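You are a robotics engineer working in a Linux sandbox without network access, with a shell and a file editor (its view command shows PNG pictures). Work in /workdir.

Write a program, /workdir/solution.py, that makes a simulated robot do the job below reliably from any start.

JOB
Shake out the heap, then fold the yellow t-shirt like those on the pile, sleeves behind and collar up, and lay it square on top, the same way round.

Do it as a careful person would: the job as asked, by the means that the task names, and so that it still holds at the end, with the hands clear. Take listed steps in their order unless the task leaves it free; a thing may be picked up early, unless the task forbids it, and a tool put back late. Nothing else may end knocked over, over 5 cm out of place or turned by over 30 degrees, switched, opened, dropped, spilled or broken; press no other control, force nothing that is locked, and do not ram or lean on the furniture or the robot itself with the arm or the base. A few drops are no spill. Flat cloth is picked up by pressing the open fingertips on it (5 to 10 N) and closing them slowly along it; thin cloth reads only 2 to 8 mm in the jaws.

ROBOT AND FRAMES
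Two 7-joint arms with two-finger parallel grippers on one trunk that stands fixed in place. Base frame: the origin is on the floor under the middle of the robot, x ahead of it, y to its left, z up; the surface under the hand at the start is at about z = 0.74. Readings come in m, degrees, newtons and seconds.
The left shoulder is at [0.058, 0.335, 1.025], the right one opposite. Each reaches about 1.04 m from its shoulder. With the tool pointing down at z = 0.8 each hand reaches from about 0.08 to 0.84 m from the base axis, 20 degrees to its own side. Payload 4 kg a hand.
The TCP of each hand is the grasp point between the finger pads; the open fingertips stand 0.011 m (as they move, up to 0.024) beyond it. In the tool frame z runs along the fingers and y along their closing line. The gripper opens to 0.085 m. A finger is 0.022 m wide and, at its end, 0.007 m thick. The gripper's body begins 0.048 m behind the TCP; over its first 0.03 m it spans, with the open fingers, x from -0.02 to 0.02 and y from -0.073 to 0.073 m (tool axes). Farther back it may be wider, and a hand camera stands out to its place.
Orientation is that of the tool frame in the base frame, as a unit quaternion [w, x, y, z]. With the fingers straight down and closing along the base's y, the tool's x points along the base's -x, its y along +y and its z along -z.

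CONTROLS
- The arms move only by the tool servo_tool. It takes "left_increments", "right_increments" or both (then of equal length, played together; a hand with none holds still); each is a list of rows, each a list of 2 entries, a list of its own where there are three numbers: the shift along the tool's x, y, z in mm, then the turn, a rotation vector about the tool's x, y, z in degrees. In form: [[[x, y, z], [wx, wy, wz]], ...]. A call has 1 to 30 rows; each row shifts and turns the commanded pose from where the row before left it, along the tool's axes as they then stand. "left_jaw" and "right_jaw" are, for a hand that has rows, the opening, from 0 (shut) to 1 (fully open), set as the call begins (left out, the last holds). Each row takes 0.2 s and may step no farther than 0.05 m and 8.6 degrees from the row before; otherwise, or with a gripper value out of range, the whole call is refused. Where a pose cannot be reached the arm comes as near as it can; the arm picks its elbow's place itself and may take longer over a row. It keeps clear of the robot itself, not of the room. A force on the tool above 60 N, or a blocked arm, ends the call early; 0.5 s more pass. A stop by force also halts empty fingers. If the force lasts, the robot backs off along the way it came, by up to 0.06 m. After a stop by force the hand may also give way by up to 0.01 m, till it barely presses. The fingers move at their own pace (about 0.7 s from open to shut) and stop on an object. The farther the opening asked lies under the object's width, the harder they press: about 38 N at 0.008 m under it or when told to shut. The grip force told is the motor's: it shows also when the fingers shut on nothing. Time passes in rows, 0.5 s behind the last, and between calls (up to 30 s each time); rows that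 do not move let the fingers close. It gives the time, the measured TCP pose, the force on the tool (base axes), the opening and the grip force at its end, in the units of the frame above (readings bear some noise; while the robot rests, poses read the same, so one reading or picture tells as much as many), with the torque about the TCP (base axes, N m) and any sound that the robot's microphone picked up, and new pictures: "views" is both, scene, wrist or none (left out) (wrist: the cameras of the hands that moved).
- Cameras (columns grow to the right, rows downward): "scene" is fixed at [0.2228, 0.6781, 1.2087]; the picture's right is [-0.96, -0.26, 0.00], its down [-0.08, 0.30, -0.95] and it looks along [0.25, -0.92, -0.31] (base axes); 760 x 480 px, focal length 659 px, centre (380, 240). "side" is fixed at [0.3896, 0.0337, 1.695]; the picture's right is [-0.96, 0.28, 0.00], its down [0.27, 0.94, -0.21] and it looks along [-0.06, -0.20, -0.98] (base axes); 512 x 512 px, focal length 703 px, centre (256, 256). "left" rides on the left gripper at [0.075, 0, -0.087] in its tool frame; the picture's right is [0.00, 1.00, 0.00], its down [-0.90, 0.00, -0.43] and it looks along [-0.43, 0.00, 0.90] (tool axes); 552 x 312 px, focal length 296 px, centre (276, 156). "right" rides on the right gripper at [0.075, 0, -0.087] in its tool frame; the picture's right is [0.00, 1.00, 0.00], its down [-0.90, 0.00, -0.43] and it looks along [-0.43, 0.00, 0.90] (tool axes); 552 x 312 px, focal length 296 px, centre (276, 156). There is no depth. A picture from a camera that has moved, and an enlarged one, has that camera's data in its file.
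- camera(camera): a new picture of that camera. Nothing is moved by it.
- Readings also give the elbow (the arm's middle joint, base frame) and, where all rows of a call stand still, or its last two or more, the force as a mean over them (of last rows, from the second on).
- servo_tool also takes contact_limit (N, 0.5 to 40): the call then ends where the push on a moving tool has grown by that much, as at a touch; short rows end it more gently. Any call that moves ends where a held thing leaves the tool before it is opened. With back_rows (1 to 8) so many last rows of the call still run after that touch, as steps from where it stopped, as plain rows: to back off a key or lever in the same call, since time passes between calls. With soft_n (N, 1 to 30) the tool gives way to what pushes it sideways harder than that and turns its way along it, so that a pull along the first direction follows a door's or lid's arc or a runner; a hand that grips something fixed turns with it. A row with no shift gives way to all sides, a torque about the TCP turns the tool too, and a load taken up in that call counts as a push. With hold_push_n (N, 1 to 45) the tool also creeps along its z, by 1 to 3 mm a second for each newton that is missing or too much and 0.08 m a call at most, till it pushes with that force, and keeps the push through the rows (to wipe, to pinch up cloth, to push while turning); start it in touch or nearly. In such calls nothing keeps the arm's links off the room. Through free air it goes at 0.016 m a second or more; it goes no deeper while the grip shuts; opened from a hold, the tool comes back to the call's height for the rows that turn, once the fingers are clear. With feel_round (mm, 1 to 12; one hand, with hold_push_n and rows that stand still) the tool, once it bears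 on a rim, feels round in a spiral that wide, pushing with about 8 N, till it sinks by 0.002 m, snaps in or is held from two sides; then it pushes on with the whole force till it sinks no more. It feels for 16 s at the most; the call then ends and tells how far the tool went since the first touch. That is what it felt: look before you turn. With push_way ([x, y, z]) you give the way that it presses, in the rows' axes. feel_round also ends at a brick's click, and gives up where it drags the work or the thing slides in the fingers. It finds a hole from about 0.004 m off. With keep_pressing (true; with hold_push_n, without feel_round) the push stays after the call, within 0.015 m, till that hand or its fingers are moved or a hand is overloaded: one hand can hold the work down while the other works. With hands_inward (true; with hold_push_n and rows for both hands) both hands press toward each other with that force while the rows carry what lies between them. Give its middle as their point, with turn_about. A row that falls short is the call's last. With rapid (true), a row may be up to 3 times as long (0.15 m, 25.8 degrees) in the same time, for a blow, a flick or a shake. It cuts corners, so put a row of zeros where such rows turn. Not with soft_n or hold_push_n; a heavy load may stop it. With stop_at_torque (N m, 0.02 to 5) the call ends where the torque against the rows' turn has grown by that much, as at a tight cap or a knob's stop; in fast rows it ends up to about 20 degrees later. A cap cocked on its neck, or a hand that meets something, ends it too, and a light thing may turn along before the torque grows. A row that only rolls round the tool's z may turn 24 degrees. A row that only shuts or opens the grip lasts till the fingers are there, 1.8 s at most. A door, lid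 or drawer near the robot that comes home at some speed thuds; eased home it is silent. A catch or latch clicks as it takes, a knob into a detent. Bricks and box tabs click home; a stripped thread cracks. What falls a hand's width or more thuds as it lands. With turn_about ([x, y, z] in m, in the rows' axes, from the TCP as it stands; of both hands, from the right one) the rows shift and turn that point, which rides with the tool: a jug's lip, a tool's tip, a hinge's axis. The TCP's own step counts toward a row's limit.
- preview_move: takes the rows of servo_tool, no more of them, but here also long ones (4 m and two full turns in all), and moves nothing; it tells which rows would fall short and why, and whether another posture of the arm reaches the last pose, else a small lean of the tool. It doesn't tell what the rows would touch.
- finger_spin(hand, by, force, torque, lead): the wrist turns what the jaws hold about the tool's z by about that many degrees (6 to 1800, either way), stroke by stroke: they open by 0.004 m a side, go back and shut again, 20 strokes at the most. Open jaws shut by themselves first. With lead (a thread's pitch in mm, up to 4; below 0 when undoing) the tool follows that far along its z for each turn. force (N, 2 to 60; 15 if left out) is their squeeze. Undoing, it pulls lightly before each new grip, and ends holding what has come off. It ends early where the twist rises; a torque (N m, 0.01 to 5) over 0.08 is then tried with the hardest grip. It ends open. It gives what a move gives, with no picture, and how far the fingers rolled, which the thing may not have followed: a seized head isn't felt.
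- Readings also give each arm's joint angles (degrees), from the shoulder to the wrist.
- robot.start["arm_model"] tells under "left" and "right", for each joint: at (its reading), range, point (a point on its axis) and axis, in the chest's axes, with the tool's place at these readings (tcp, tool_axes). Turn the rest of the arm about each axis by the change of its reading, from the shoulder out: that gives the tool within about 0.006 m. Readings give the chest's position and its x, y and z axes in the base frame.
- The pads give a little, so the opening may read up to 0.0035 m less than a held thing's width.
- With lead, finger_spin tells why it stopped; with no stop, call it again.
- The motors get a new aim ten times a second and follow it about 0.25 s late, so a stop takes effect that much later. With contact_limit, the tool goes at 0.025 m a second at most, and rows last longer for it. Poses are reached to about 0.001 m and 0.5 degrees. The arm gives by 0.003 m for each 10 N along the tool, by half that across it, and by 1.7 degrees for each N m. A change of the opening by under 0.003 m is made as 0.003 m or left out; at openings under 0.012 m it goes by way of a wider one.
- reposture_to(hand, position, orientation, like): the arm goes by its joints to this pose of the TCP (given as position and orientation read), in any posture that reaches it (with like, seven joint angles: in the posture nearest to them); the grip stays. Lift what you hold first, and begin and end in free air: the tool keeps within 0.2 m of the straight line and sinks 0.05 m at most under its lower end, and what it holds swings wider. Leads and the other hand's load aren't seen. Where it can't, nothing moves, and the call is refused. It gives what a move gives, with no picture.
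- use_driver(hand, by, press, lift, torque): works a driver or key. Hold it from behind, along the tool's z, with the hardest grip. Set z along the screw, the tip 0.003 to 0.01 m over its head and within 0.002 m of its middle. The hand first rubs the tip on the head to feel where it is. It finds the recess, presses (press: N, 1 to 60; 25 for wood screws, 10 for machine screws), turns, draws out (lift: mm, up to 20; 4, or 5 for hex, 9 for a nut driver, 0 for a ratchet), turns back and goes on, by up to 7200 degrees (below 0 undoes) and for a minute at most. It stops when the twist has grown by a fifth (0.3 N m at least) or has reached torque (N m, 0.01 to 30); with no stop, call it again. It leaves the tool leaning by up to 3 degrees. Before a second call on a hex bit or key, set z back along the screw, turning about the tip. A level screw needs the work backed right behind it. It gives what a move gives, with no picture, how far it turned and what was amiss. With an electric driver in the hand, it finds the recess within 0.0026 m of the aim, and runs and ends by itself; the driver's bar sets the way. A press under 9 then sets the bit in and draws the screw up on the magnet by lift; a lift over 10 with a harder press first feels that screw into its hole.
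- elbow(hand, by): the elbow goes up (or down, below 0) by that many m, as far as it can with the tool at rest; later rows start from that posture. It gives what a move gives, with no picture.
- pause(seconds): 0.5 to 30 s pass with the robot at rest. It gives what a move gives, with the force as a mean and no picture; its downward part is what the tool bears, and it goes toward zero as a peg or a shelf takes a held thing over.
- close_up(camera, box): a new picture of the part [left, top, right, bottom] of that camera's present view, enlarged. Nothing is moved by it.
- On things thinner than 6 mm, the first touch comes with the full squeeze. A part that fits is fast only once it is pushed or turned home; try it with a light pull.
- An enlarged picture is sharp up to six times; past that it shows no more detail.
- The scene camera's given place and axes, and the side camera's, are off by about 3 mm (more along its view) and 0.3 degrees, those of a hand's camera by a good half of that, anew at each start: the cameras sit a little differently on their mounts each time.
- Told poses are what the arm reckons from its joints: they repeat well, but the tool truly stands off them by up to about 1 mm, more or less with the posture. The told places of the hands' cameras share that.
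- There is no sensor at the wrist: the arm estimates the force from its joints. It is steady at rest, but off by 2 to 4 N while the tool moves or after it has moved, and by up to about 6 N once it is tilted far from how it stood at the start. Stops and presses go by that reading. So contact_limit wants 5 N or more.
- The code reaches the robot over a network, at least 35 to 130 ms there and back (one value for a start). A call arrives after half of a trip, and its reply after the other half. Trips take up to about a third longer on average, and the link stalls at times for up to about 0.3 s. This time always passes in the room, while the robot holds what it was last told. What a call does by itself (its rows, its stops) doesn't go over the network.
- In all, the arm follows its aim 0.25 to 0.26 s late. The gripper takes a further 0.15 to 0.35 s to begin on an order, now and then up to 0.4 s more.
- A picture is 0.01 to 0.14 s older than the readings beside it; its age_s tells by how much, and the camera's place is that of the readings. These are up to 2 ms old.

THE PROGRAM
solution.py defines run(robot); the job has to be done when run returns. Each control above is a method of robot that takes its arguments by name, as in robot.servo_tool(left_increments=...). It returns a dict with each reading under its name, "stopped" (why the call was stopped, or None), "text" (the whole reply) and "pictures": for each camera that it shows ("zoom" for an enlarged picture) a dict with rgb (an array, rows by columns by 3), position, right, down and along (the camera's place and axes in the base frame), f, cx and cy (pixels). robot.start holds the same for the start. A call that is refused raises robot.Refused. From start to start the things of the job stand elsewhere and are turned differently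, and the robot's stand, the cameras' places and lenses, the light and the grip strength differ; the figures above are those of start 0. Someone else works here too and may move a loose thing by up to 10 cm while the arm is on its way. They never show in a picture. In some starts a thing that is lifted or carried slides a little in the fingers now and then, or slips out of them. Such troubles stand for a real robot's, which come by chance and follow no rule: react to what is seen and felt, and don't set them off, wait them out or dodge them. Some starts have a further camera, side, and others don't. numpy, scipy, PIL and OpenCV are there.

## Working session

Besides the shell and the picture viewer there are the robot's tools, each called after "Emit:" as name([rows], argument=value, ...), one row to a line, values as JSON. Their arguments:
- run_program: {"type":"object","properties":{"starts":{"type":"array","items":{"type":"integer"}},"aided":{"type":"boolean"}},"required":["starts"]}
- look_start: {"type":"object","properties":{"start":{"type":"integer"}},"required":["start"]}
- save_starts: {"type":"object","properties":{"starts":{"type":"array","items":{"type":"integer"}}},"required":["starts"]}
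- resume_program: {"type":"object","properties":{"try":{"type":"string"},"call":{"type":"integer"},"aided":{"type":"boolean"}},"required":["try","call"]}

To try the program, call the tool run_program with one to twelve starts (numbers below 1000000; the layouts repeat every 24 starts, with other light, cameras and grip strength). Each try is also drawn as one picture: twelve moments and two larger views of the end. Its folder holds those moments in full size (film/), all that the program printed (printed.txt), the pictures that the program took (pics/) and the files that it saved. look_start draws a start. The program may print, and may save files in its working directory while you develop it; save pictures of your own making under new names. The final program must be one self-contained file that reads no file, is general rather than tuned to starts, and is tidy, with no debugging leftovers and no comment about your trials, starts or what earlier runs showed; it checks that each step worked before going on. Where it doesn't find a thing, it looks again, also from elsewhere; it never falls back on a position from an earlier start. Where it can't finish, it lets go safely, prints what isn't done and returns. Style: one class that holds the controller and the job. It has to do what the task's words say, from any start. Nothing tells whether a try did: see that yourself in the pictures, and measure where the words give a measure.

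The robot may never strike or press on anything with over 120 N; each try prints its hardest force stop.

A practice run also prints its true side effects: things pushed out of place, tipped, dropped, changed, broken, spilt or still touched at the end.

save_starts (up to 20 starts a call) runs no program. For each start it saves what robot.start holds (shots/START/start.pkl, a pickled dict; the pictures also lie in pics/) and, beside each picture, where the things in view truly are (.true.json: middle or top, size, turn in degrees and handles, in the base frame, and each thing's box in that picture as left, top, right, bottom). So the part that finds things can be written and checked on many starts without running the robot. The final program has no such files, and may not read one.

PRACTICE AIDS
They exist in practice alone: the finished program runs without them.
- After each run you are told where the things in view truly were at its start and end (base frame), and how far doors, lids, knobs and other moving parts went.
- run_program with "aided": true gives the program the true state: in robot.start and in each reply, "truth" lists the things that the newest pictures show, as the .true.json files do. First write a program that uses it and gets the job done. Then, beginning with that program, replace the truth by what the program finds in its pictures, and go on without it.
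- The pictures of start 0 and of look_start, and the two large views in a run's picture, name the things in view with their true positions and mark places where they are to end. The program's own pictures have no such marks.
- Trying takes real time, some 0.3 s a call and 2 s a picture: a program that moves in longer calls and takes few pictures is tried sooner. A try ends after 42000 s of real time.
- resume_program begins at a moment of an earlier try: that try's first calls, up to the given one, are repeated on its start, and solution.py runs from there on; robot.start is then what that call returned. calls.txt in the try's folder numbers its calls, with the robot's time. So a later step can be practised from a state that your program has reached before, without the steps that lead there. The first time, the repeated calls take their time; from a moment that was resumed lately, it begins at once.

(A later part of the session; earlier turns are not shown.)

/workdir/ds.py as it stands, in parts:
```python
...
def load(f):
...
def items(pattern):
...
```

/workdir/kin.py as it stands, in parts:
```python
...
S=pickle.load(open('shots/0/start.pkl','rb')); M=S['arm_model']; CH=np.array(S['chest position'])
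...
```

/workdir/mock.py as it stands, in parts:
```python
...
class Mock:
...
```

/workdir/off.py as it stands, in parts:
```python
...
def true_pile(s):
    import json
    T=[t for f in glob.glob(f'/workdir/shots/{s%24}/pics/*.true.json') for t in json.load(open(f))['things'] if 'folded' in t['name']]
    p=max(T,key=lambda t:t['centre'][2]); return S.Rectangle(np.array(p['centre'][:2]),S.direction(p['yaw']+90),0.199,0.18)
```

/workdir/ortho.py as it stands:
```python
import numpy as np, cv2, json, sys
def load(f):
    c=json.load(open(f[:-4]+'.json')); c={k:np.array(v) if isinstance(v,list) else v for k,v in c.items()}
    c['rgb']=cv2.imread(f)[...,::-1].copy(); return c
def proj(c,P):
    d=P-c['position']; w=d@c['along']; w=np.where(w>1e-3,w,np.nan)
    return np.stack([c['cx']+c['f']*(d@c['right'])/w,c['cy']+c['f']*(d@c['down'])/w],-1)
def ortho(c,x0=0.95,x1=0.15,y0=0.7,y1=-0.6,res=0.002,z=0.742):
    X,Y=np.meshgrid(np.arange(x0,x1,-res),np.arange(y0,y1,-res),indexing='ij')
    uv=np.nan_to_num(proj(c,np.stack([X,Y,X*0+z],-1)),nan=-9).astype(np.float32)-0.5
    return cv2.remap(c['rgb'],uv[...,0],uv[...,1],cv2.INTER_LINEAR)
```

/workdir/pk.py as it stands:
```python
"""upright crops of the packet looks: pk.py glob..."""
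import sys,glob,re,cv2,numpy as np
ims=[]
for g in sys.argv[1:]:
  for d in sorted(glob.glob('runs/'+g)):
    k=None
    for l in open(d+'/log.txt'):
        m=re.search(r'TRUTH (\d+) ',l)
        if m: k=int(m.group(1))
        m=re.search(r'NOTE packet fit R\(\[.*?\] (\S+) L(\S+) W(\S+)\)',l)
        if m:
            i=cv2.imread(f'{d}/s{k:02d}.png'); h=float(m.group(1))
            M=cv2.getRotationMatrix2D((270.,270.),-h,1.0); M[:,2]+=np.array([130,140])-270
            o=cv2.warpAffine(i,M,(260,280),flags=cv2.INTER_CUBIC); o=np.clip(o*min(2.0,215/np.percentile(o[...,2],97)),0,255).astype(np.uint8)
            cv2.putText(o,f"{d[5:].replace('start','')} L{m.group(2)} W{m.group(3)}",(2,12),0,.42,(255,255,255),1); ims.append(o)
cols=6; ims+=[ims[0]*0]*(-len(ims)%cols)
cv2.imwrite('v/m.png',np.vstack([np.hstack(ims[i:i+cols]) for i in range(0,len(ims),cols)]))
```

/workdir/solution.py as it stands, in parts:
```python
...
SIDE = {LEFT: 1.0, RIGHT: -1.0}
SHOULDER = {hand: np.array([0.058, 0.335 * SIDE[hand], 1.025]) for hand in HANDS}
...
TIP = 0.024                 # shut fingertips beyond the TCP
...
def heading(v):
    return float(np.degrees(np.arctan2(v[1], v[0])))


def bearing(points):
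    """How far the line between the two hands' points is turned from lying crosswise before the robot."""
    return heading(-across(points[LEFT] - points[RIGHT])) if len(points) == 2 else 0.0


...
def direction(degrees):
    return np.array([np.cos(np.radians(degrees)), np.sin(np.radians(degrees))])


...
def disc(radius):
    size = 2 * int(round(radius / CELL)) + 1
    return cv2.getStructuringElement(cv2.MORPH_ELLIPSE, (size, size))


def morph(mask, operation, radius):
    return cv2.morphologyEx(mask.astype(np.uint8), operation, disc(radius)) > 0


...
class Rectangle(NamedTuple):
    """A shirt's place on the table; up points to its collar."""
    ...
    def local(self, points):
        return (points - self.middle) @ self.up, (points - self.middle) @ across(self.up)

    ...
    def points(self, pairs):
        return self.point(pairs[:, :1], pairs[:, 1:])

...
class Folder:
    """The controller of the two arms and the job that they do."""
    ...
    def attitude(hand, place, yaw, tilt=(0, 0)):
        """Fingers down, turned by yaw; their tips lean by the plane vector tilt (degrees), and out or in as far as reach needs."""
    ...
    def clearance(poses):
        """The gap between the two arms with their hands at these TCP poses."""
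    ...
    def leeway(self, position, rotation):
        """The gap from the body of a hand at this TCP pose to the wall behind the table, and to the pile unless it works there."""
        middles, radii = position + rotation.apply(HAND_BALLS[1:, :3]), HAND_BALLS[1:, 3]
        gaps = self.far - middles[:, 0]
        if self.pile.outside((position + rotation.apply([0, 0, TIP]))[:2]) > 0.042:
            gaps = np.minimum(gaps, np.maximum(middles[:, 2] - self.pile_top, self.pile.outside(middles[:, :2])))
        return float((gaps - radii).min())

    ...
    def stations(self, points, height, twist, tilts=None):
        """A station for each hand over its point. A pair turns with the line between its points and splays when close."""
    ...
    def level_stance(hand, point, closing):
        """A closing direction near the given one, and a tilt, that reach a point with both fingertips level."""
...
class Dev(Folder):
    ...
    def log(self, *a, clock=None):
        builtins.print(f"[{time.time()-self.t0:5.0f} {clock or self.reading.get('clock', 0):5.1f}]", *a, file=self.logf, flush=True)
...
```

```bash
cd /workdir; cat > gp.py <<'E'
import sys,os,itertools,numpy as np
sys.path.insert(0,'/workdir')
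from mock import *
import solution as S, off
from solution import *
def test(s,near,packet,out=.062,along=.05):
    m=Mock([]); m.render=lambda h:{}; T=off.true_pile(s)
    self=S.Folder(m); self.near,self.far,self.pile,self.pile_top=near,near+.572,T._replace(length=.186,width=.174),.789
    g=np.array([(along,out),(along,-out)]); points=dict(zip(HANDS,packet.points(g))); goals=dict(zip(HANDS,self.pile.points(g)))
    choices,tilts={},{}
    for hand, point in points.items():
        line, tilts[hand] = self.level_stance(hand, point, packet.up)
        def strain(twist): return max(abs(twist + bearing(at) - 178 * SIDE[hand] - heading(at[hand] - SHOULDER[hand][:2])) for at in (points, goals))
        tw=sorted((line - 90 - bearing(points) + 180 * k for k in range(-4, 5)), key=strain); choices[hand]=tw[:2]; print(hand,tilts[hand].round(),[(round(t),round(strain(t))) for t in tw[:2]])
    def poses(at, height, twist, tilt):
        turns = {hand: (place, self.attitude(hand, place, *rest)) for hand, (place, *rest) in self.stations(at, height, twist, tilt).items()}
        return {hand: (place - turn.apply([0, 0, TIP]), turn) for hand, (place, turn) in turns.items()}
    for pair in itertools.product(*choices.values()):
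        twist=dict(zip(choices,pair)); ms=poses(points, 0.0, twist, tilts), poses(points, 0.15, twist, tilts), poses(goals, 0.05, twist, None), poses(goals, 0.067, twist, None)
        print(np.round(pair),[round(self.clearance(m),3) for m in ms],[[round(self.leeway(*p),3) for p in m.values()] for m in ms], [round(np.degrees(np.arccos(-p[1].apply([0,0,1])[2]))) for p in ms[3].values()])
test(9,.31,Rectangle(np.array([.647,.124]),direction(43),.2,.172))
test(9,.31,Rectangle(np.array([.647,.124]),direction(43),.2,.172),.07)
test(5,.36,Rectangle(np.array([.68,-.07]),direction(-36),.2,.172))
test(1,.21,Rectangle(np.array([.55,.18]),direction(47),.2,.172))
test(22,.314,Rectangle(np.array([.64,.18]),direction(36),.2,.172))
E
python3 gp.py; for r in 11 19 10 22 15; do grep "TRUTH [0-9]" runs/015_start$r/log.txt | sed 's/.*top_z/top_z/; s/.own_corners.*lies_open/ lies_open/; s/.neck.*//' | tr '\n' ' '; echo; done
```

```text
left [-0.  0.] [(90, 32), (270, 156)]
right [24. -3.] [(-230, 43), (-50, 152)]
[  90. -230.] [-0.013, -0.012, 0.059, 0.06] [[0.164, 0.09], [0.164, 0.098], [0.16, 0.041], [0.161, 0.042]] [28, 9]
[ 90. -50.] [-0.013, -0.012, 0.002, 0.002] [[0.164, 0.144], [0.164, 0.147], [0.16, 0.06], [0.161, 0.063]] [28, 9]
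[ 270. -230.] [0.048, 0.051, 0.087, 0.087] [[0.203, 0.09], [0.203, 0.098], [0.167, 0.041], [0.168, 0.042]] [28, 9]
[270. -50.] [-0.0, 0.001, 0.054, 0.054] [[0.203, 0.144], [0.203, 0.147], [0.167, 0.06], [0.168, 0.063]] [28, 9]
left [-0.  0.] [(90, 33), (270, 156)]
right [24. -3.] [(-230, 42), (-50, 153)]
[  90. -230.] [-0.005, -0.004, 0.069, 0.069] [[0.167, 0.086], [0.167, 0.094], [0.162, 0.039], [0.163, 0.04]] [26, 9]
[ 90. -50.] [-0.01, -0.004, 0.011, 0.011] [[0.167, 0.139], [0.167, 0.142], [0.162, 0.061], [0.163, 0.064]] [26, 9]
[ 270. -230.] [0.054, 0.057, 0.101, 0.101] [[0.206, 0.086], [0.206, 0.094], [0.17, 0.039], [0.17, 0.04]] [26, 9]
[270. -50.] [0.011, 0.012, 0.065, 0.065] [[0.206, 0.139], [0.206, 0.142], [0.17, 0.061], [0.17, 0.064]] [26, 9]
left [23.  6.] [(230, 117), (50, 135)]
right [0. 0.] [(-90, 121), (-270, 145)]
[230. -90.] [-0.012, -0.011, 0.094, 0.093] [[0.105, 0.16], [0.114, 0.173], [0.226, 0.178], [0.226, 0.179]] [57, 14]
[ 230. -270.] [0.049, 0.052, 0.108, 0.108] [[0.105, 0.137], [0.114, 0.17], [0.226, 0.169], [0.226, 0.17]] [57, 14]
[ 50. -90.] [-0.012, -0.011, 0.08, 0.079] [[0.159, 0.16], [0.162, 0.173], [0.246, 0.178], [0.246, 0.179]] [57, 14]
[  50. -270.] [0.0, 0.001, 0.108, 0.108] [[0.159, 0.137], [0.162, 0.17], [0.246, 0.169], [0.246, 0.17]] [57, 14]
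left [-0.  0.] [(90, 32), (270, 169)]
right [18. -4.] [(-240, 57), (-60, 136)]
[  90. -240.] [0.002, 0.001, 0.04, 0.04] [[0.166, 0.064], [0.166, 0.071], [0.28, 0.175], [0.28, 0.175]] [16, 14]
[ 90. -60.] [-0.034, -0.029, -0.017, -0.017] [[0.166, 0.128], [0.166, 0.133], [0.28, 0.18], [0.28, 0.18]] [16, 14]
[ 270. -240.] [0.063, 0.063, 0.085, 0.085] [[0.208, 0.064], [0.208, 0.071], [0.296, 0.175], [0.296, 0.175]] [16, 14]
[270. -60.] [0.006, 0.007, 0.035, 0.035] [[0.208, 0.128], [0.208, 0.133], [0.296, 0.18], [0.296, 0.18]] [16, 14]
left [-0.  0.] [(90, 50), (270, 135)]
right [ 7. 26.] [(-140, 37), (-320, 143)]
[  90. -140.] [0.001, -0.001, 0.009, 0.01] [[0.167, 0.109], [0.167, 0.115], [0.128, 0.09], [0.129, 0.09]] [32, 10]
[  90. -320.] [0.047, 0.05, 0.048, 0.048] [[0.167, 0.115], [0.167, 0.118], [0.128, 0.141], [0.129, 0.141]] [32, 10]
[ 270. -140.] [0.059, 0.06, 0.066, 0.066] [[0.198, 0.109], [0.198, 0.115], [0.128, 0.09], [0.129, 0.09]] [32, 10]
[ 270. -320.] [0.082, 0.082, 0.081, 0.081] [[0.198, 0.115], [0.198, 0.118], [0.128, 0.141], [0.129, 0.141]] [32, 10]
top_z': 0.854,  lies_open': 0.23,  top_z': 0.767,  lies_open': 0.66,  top_z': 0.765,  lies_open': 0.92,  top_z': 0.773,  lies_open': 0.76,  top_z': 0.772,  lies_open': 0.75,  top_z': 0.771,  lies_open': 0.54,  top_z': 0.794,  lies_open': 0.27,  
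top_z': 0.854,  lies_open': 0.22,  top_z': 0.762,  lies_open': 0.67,  top_z': 0.771,  lies_open': 0.92,  top_z': 0.771,  lies_open': 0.77,  top_z': 0.772,  lies_open': 0.56,  top_z': 0.783,  lies_open': 0.3,  
top_z': 0.854,  lies_open': 0.23,  top_z': 0.769,  lies_open': 0.71,  top_z': 0.771,  lies_open': 0.91,  top_z': 0.775,  lies_open': 0.74,  top_z': 0.781,  lies_open': 0.57,  top_z': 0.785,  lies_open': 0.32,  
top_z': 0.854,  lies_open': 0.23,  top_z': 0.765,  lies_open': 0.7,  top_z': 0.779,  lies_open': 0.92,  top_z': 0.778,  lies_open': 0.71,  top_z': 0.784,  lies_open': 0.49,  top_z': 0.809,  lies_open': 0.26,  
top_z': 0.854,  lies_open': 0.23,  top_z': 0.767,  lies_open': 0.64,  top_z': 0.767,  lies_open': 0.9,  top_z': 0.778,  lies_open': 0.75,  top_z': 0.778,  lies_open': 0.57,  top_z': 0.778,  lies_open': 0.55,  top_z': 0.8,  lies_open': 0.28,  
```

```bash
cd /workdir; ls runs/015_start19 runs/015_start19/film; python3 - <<'E'
import cv2,glob,numpy as np
ims=[]
for r in (19,11):
    fs=sorted(glob.glob(f'runs/015_start{r}/c*_carry.jpg')); print(fs)
    ims.append(np.hstack([cv2.imread(fs[0]),cv2.imread(fs[-1])]))
cv2.imwrite('v/m.png',np.vstack(ims))
E
```

```text
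runs/015_start19:
c1_carry.jpg
c2_carry.jpg
c3_carry.jpg
calls.txt
film
film.png
log.txt
pics
printed.txt
s01.npz
s01.png
s02.npz
s02.png
s03.npz
s03.png
s04.npz
s04.png
s05.npz
s05.png
s06.npz
s06.png
s07_end.npz
s07_end.png
solution.py

runs/015_start19/film:
00_0s.png
01_22s.png
02_35s.png
03_60s.png
04_78s.png
05_98s.png
06_110s.png
07_133s.png
08_159s.png
09_190s.png
10_203s.png
11_218s.png
['runs/015_start19/c1_carry.jpg', 'runs/015_start19/c2_carry.jpg', 'runs/015_start19/c3_carry.jpg']
['runs/015_start11/c1_carry.jpg', 'runs/015_start11/c2_carry.jpg', 'runs/015_start11/c3_carry.jpg']
```

View /workdir/runs/015_start19/film.png

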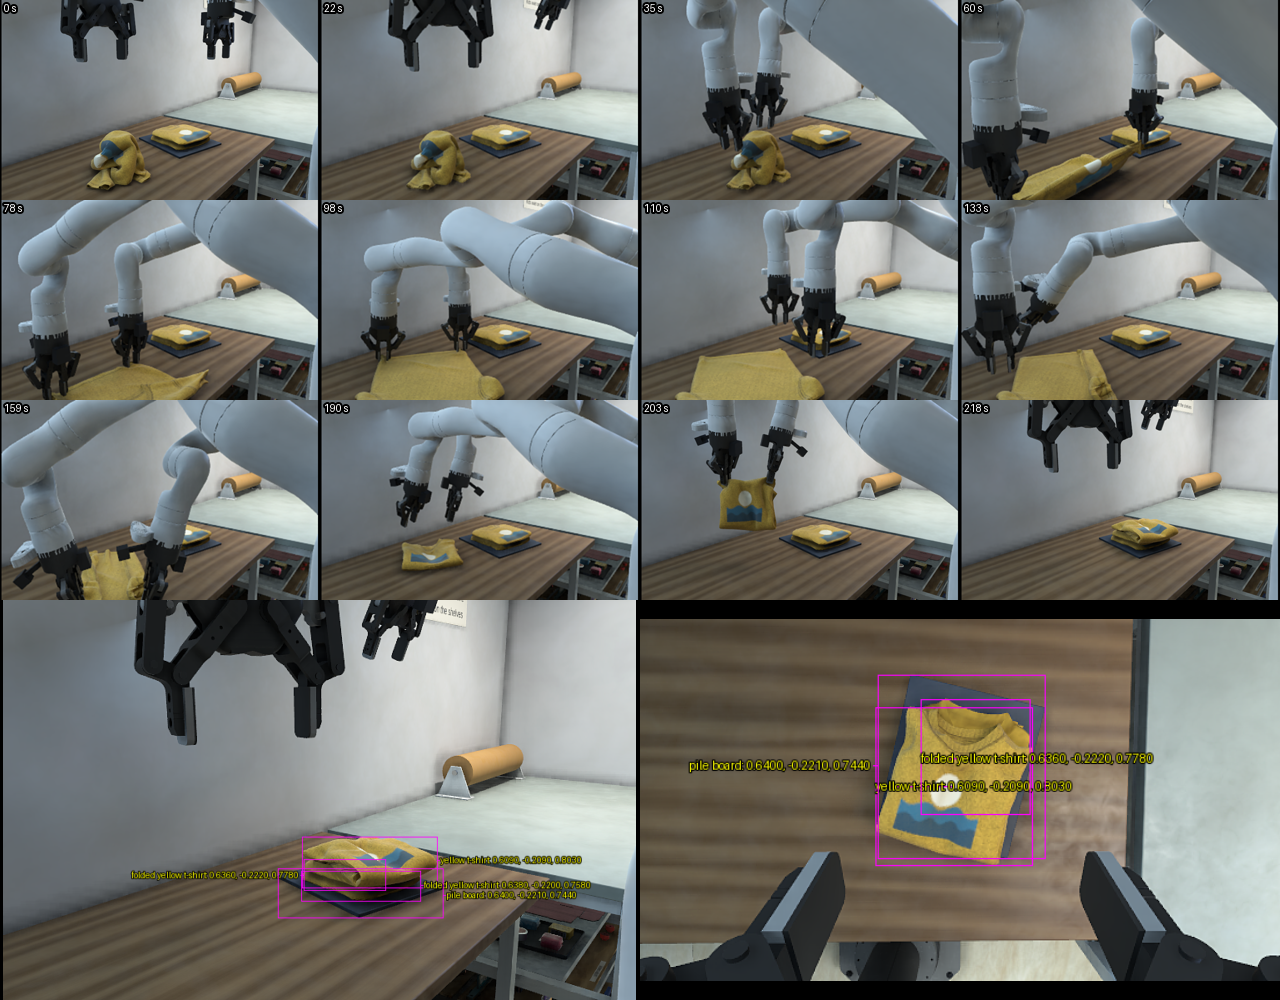

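```bash
cd /workdir; python3 pk.py '013_*' '012_*' '011_*'; cat > pf2.py <<'E'
import sys,glob,re,cv2,numpy as np
import solution as S
for g in sys.argv[1:]:
  for d in sorted(glob.glob('runs/'+g)):
    k=None
    for l in open(d+'/log.txt'):
        m=re.search(r'TRUTH (\d+) ',l)
        if m: k=int(m.group(1))
        m=re.search(r'NOTE packet fit R\(\[\s*(\S+)\s+(\S+)\s*\] (\S+) L(\S+) W(\S+)\)',l)
        if m:
            x,y,h,L,W=map(float,m.groups()); R=S.Rectangle(np.array([x,y]),S.direction(h),L,W)
            try: z=np.load(f'{d}/s{k:02d}.npz'); mask=z['shirt']; light=z['light'].astype(np.float32); blue=z['blue']
            except Exception as e: continue
            a,b=R.local(S.MAP); inner=S.morph(mask,cv2.MORPH_ERODE,.006)
            base=np.median(light[inner&~blue])
            chest=inner&(a>0.01)&(abs(b)<.06)
            ridge=cv2.morphologyEx(light,cv2.MORPH_BLACKHAT,S.disc(.012))
            tips=[a[mask&(abs(s*b-.045)<.02)].max() for s in (1,-1)]
            dip=min(tips)-min(a[mask&(abs(b-c)<.004)].max() for c in (-.015,0,.015))
            sh=[L/2-a[mask&(abs(s*b-W/2+.012)<.004)].max() for s in (1,-1)]
            print(d[5:].replace('start','').ljust(7),f'L{L:.3f} dip {dip:6.3f} tips {L/2-tips[0]:6.3f} {L/2-tips[1]:6.3f} sh {sh[0]:6.3f} {sh[1]:6.3f} dark {np.mean(light[chest]<base-.35):.3f} {np.mean(light[chest]<base-.5):.3f} ridge {np.mean(ridge[chest]>.25):.3f} {np.mean(ridge[chest]>.35):.3f} {ridge[chest].mean():.3f} sd {light[chest].std():.3f}')
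E
python3 pf2.py '013_*' '014_*' '015_*'
```

```text
014_0   L0.207 dip  0.006 tips  0.005  0.001 sh  0.009  0.009 dark 0.002 0.000 ridge 0.001 0.000 0.045 sd 0.113
014_1   L0.198 dip  0.001 tips  0.012  0.000 sh  0.013  0.007 dark 0.072 0.019 ridge 0.050 0.022 0.080 sd 0.149
014_10  L0.183 dip  0.014 tips  0.000  0.002 sh  0.007 -0.001 dark 0.150 0.059 ridge 0.114 0.064 0.100 sd 0.197
014_14  L0.189 dip -0.001 tips  0.015 -0.000 sh  0.024  0.002 dark 0.152 0.081 ridge 0.197 0.116 0.155 sd 0.251
014_15  L0.190 dip  0.011 tips  0.016  0.001 sh  0.018 -0.000 dark 0.227 0.140 ridge 0.257 0.182 0.174 sd 0.278
014_17  L0.236 dip  0.003 tips  0.003  0.001 sh  0.003  0.019 dark 0.154 0.066 ridge 0.150 0.085 0.103 sd 0.206
014_22  L0.201 dip  0.023 tips  0.000  0.004 sh  0.004  0.008 dark 0.010 0.002 ridge 0.002 0.000 0.047 sd 0.113
014_5   L0.201 dip -0.000 tips  0.032 -0.000 sh  0.033  0.003 dark 0.121 0.064 ridge 0.183 0.122 0.129 sd 0.220
014_9   L0.180 dip  0.011 tips  0.000  0.005 sh  0.008  0.005 dark 0.041 0.007 ridge 0.038 0.010 0.061 sd 0.155
014_9   L0.200 dip  0.020 tips  0.000  0.002 sh  0.007  0.019 dark 0.025 0.008 ridge 0.030 0.007 0.055 sd 0.123
015_10  L0.204 dip  0.006 tips  0.006  0.001 sh  0.020  0.010 dark 0.022 0.005 ridge 0.011 0.002 0.048 sd 0.113
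015_11  L0.193 dip  0.011 tips  0.004 -0.000 sh  0.013  0.012 dark 0.061 0.014 ridge 0.032 0.008 0.065 sd 0.142
015_15  L0.177 dip  0.000 tips -0.001  0.000 sh  0.025  0.003 dark 0.079 0.039 ridge 0.139 0.085 0.120 sd 0.183
015_17  L0.181 dip -0.002 tips  0.000  0.006 sh -0.001  0.012 dark 0.095 0.026 ridge 0.129 0.077 0.105 sd 0.178
015_19  L0.210 dip  0.009 tips  0.013 -0.000 sh  0.009  0.016 dark 0.001 0.000 ridge 0.003 0.000 0.045 sd 0.081
015_2   L0.186 dip  0.004 tips  0.005  0.000 sh  0.013  0.006 dark 0.242 0.160 ridge 0.265 0.192 0.203 sd 0.366
015_22  L0.179 dip  0.004 tips  0.000  0.009 sh  0.008  0.012 dark 0.193 0.098 ridge 0.242 0.160 0.162 sd 0.220
015_3   L0.180 dip -0.001 tips  0.000  0.007 sh  0.012  0.011 dark 0.039 0.001 ridge 0.075 0.036 0.094 sd 0.133
015_5   L0.181 dip  0.000 tips  0.000  0.006 sh  0.001  0.009 dark 0.220 0.101 ridge 0.217 0.125 0.151 sd 0.252
015_9   L0.176 dip -0.002 tips  0.000  0.006 sh  0.001  0.010 dark 0.092 0.045 ridge 0.169 0.097 0.130 sd 0.228
```

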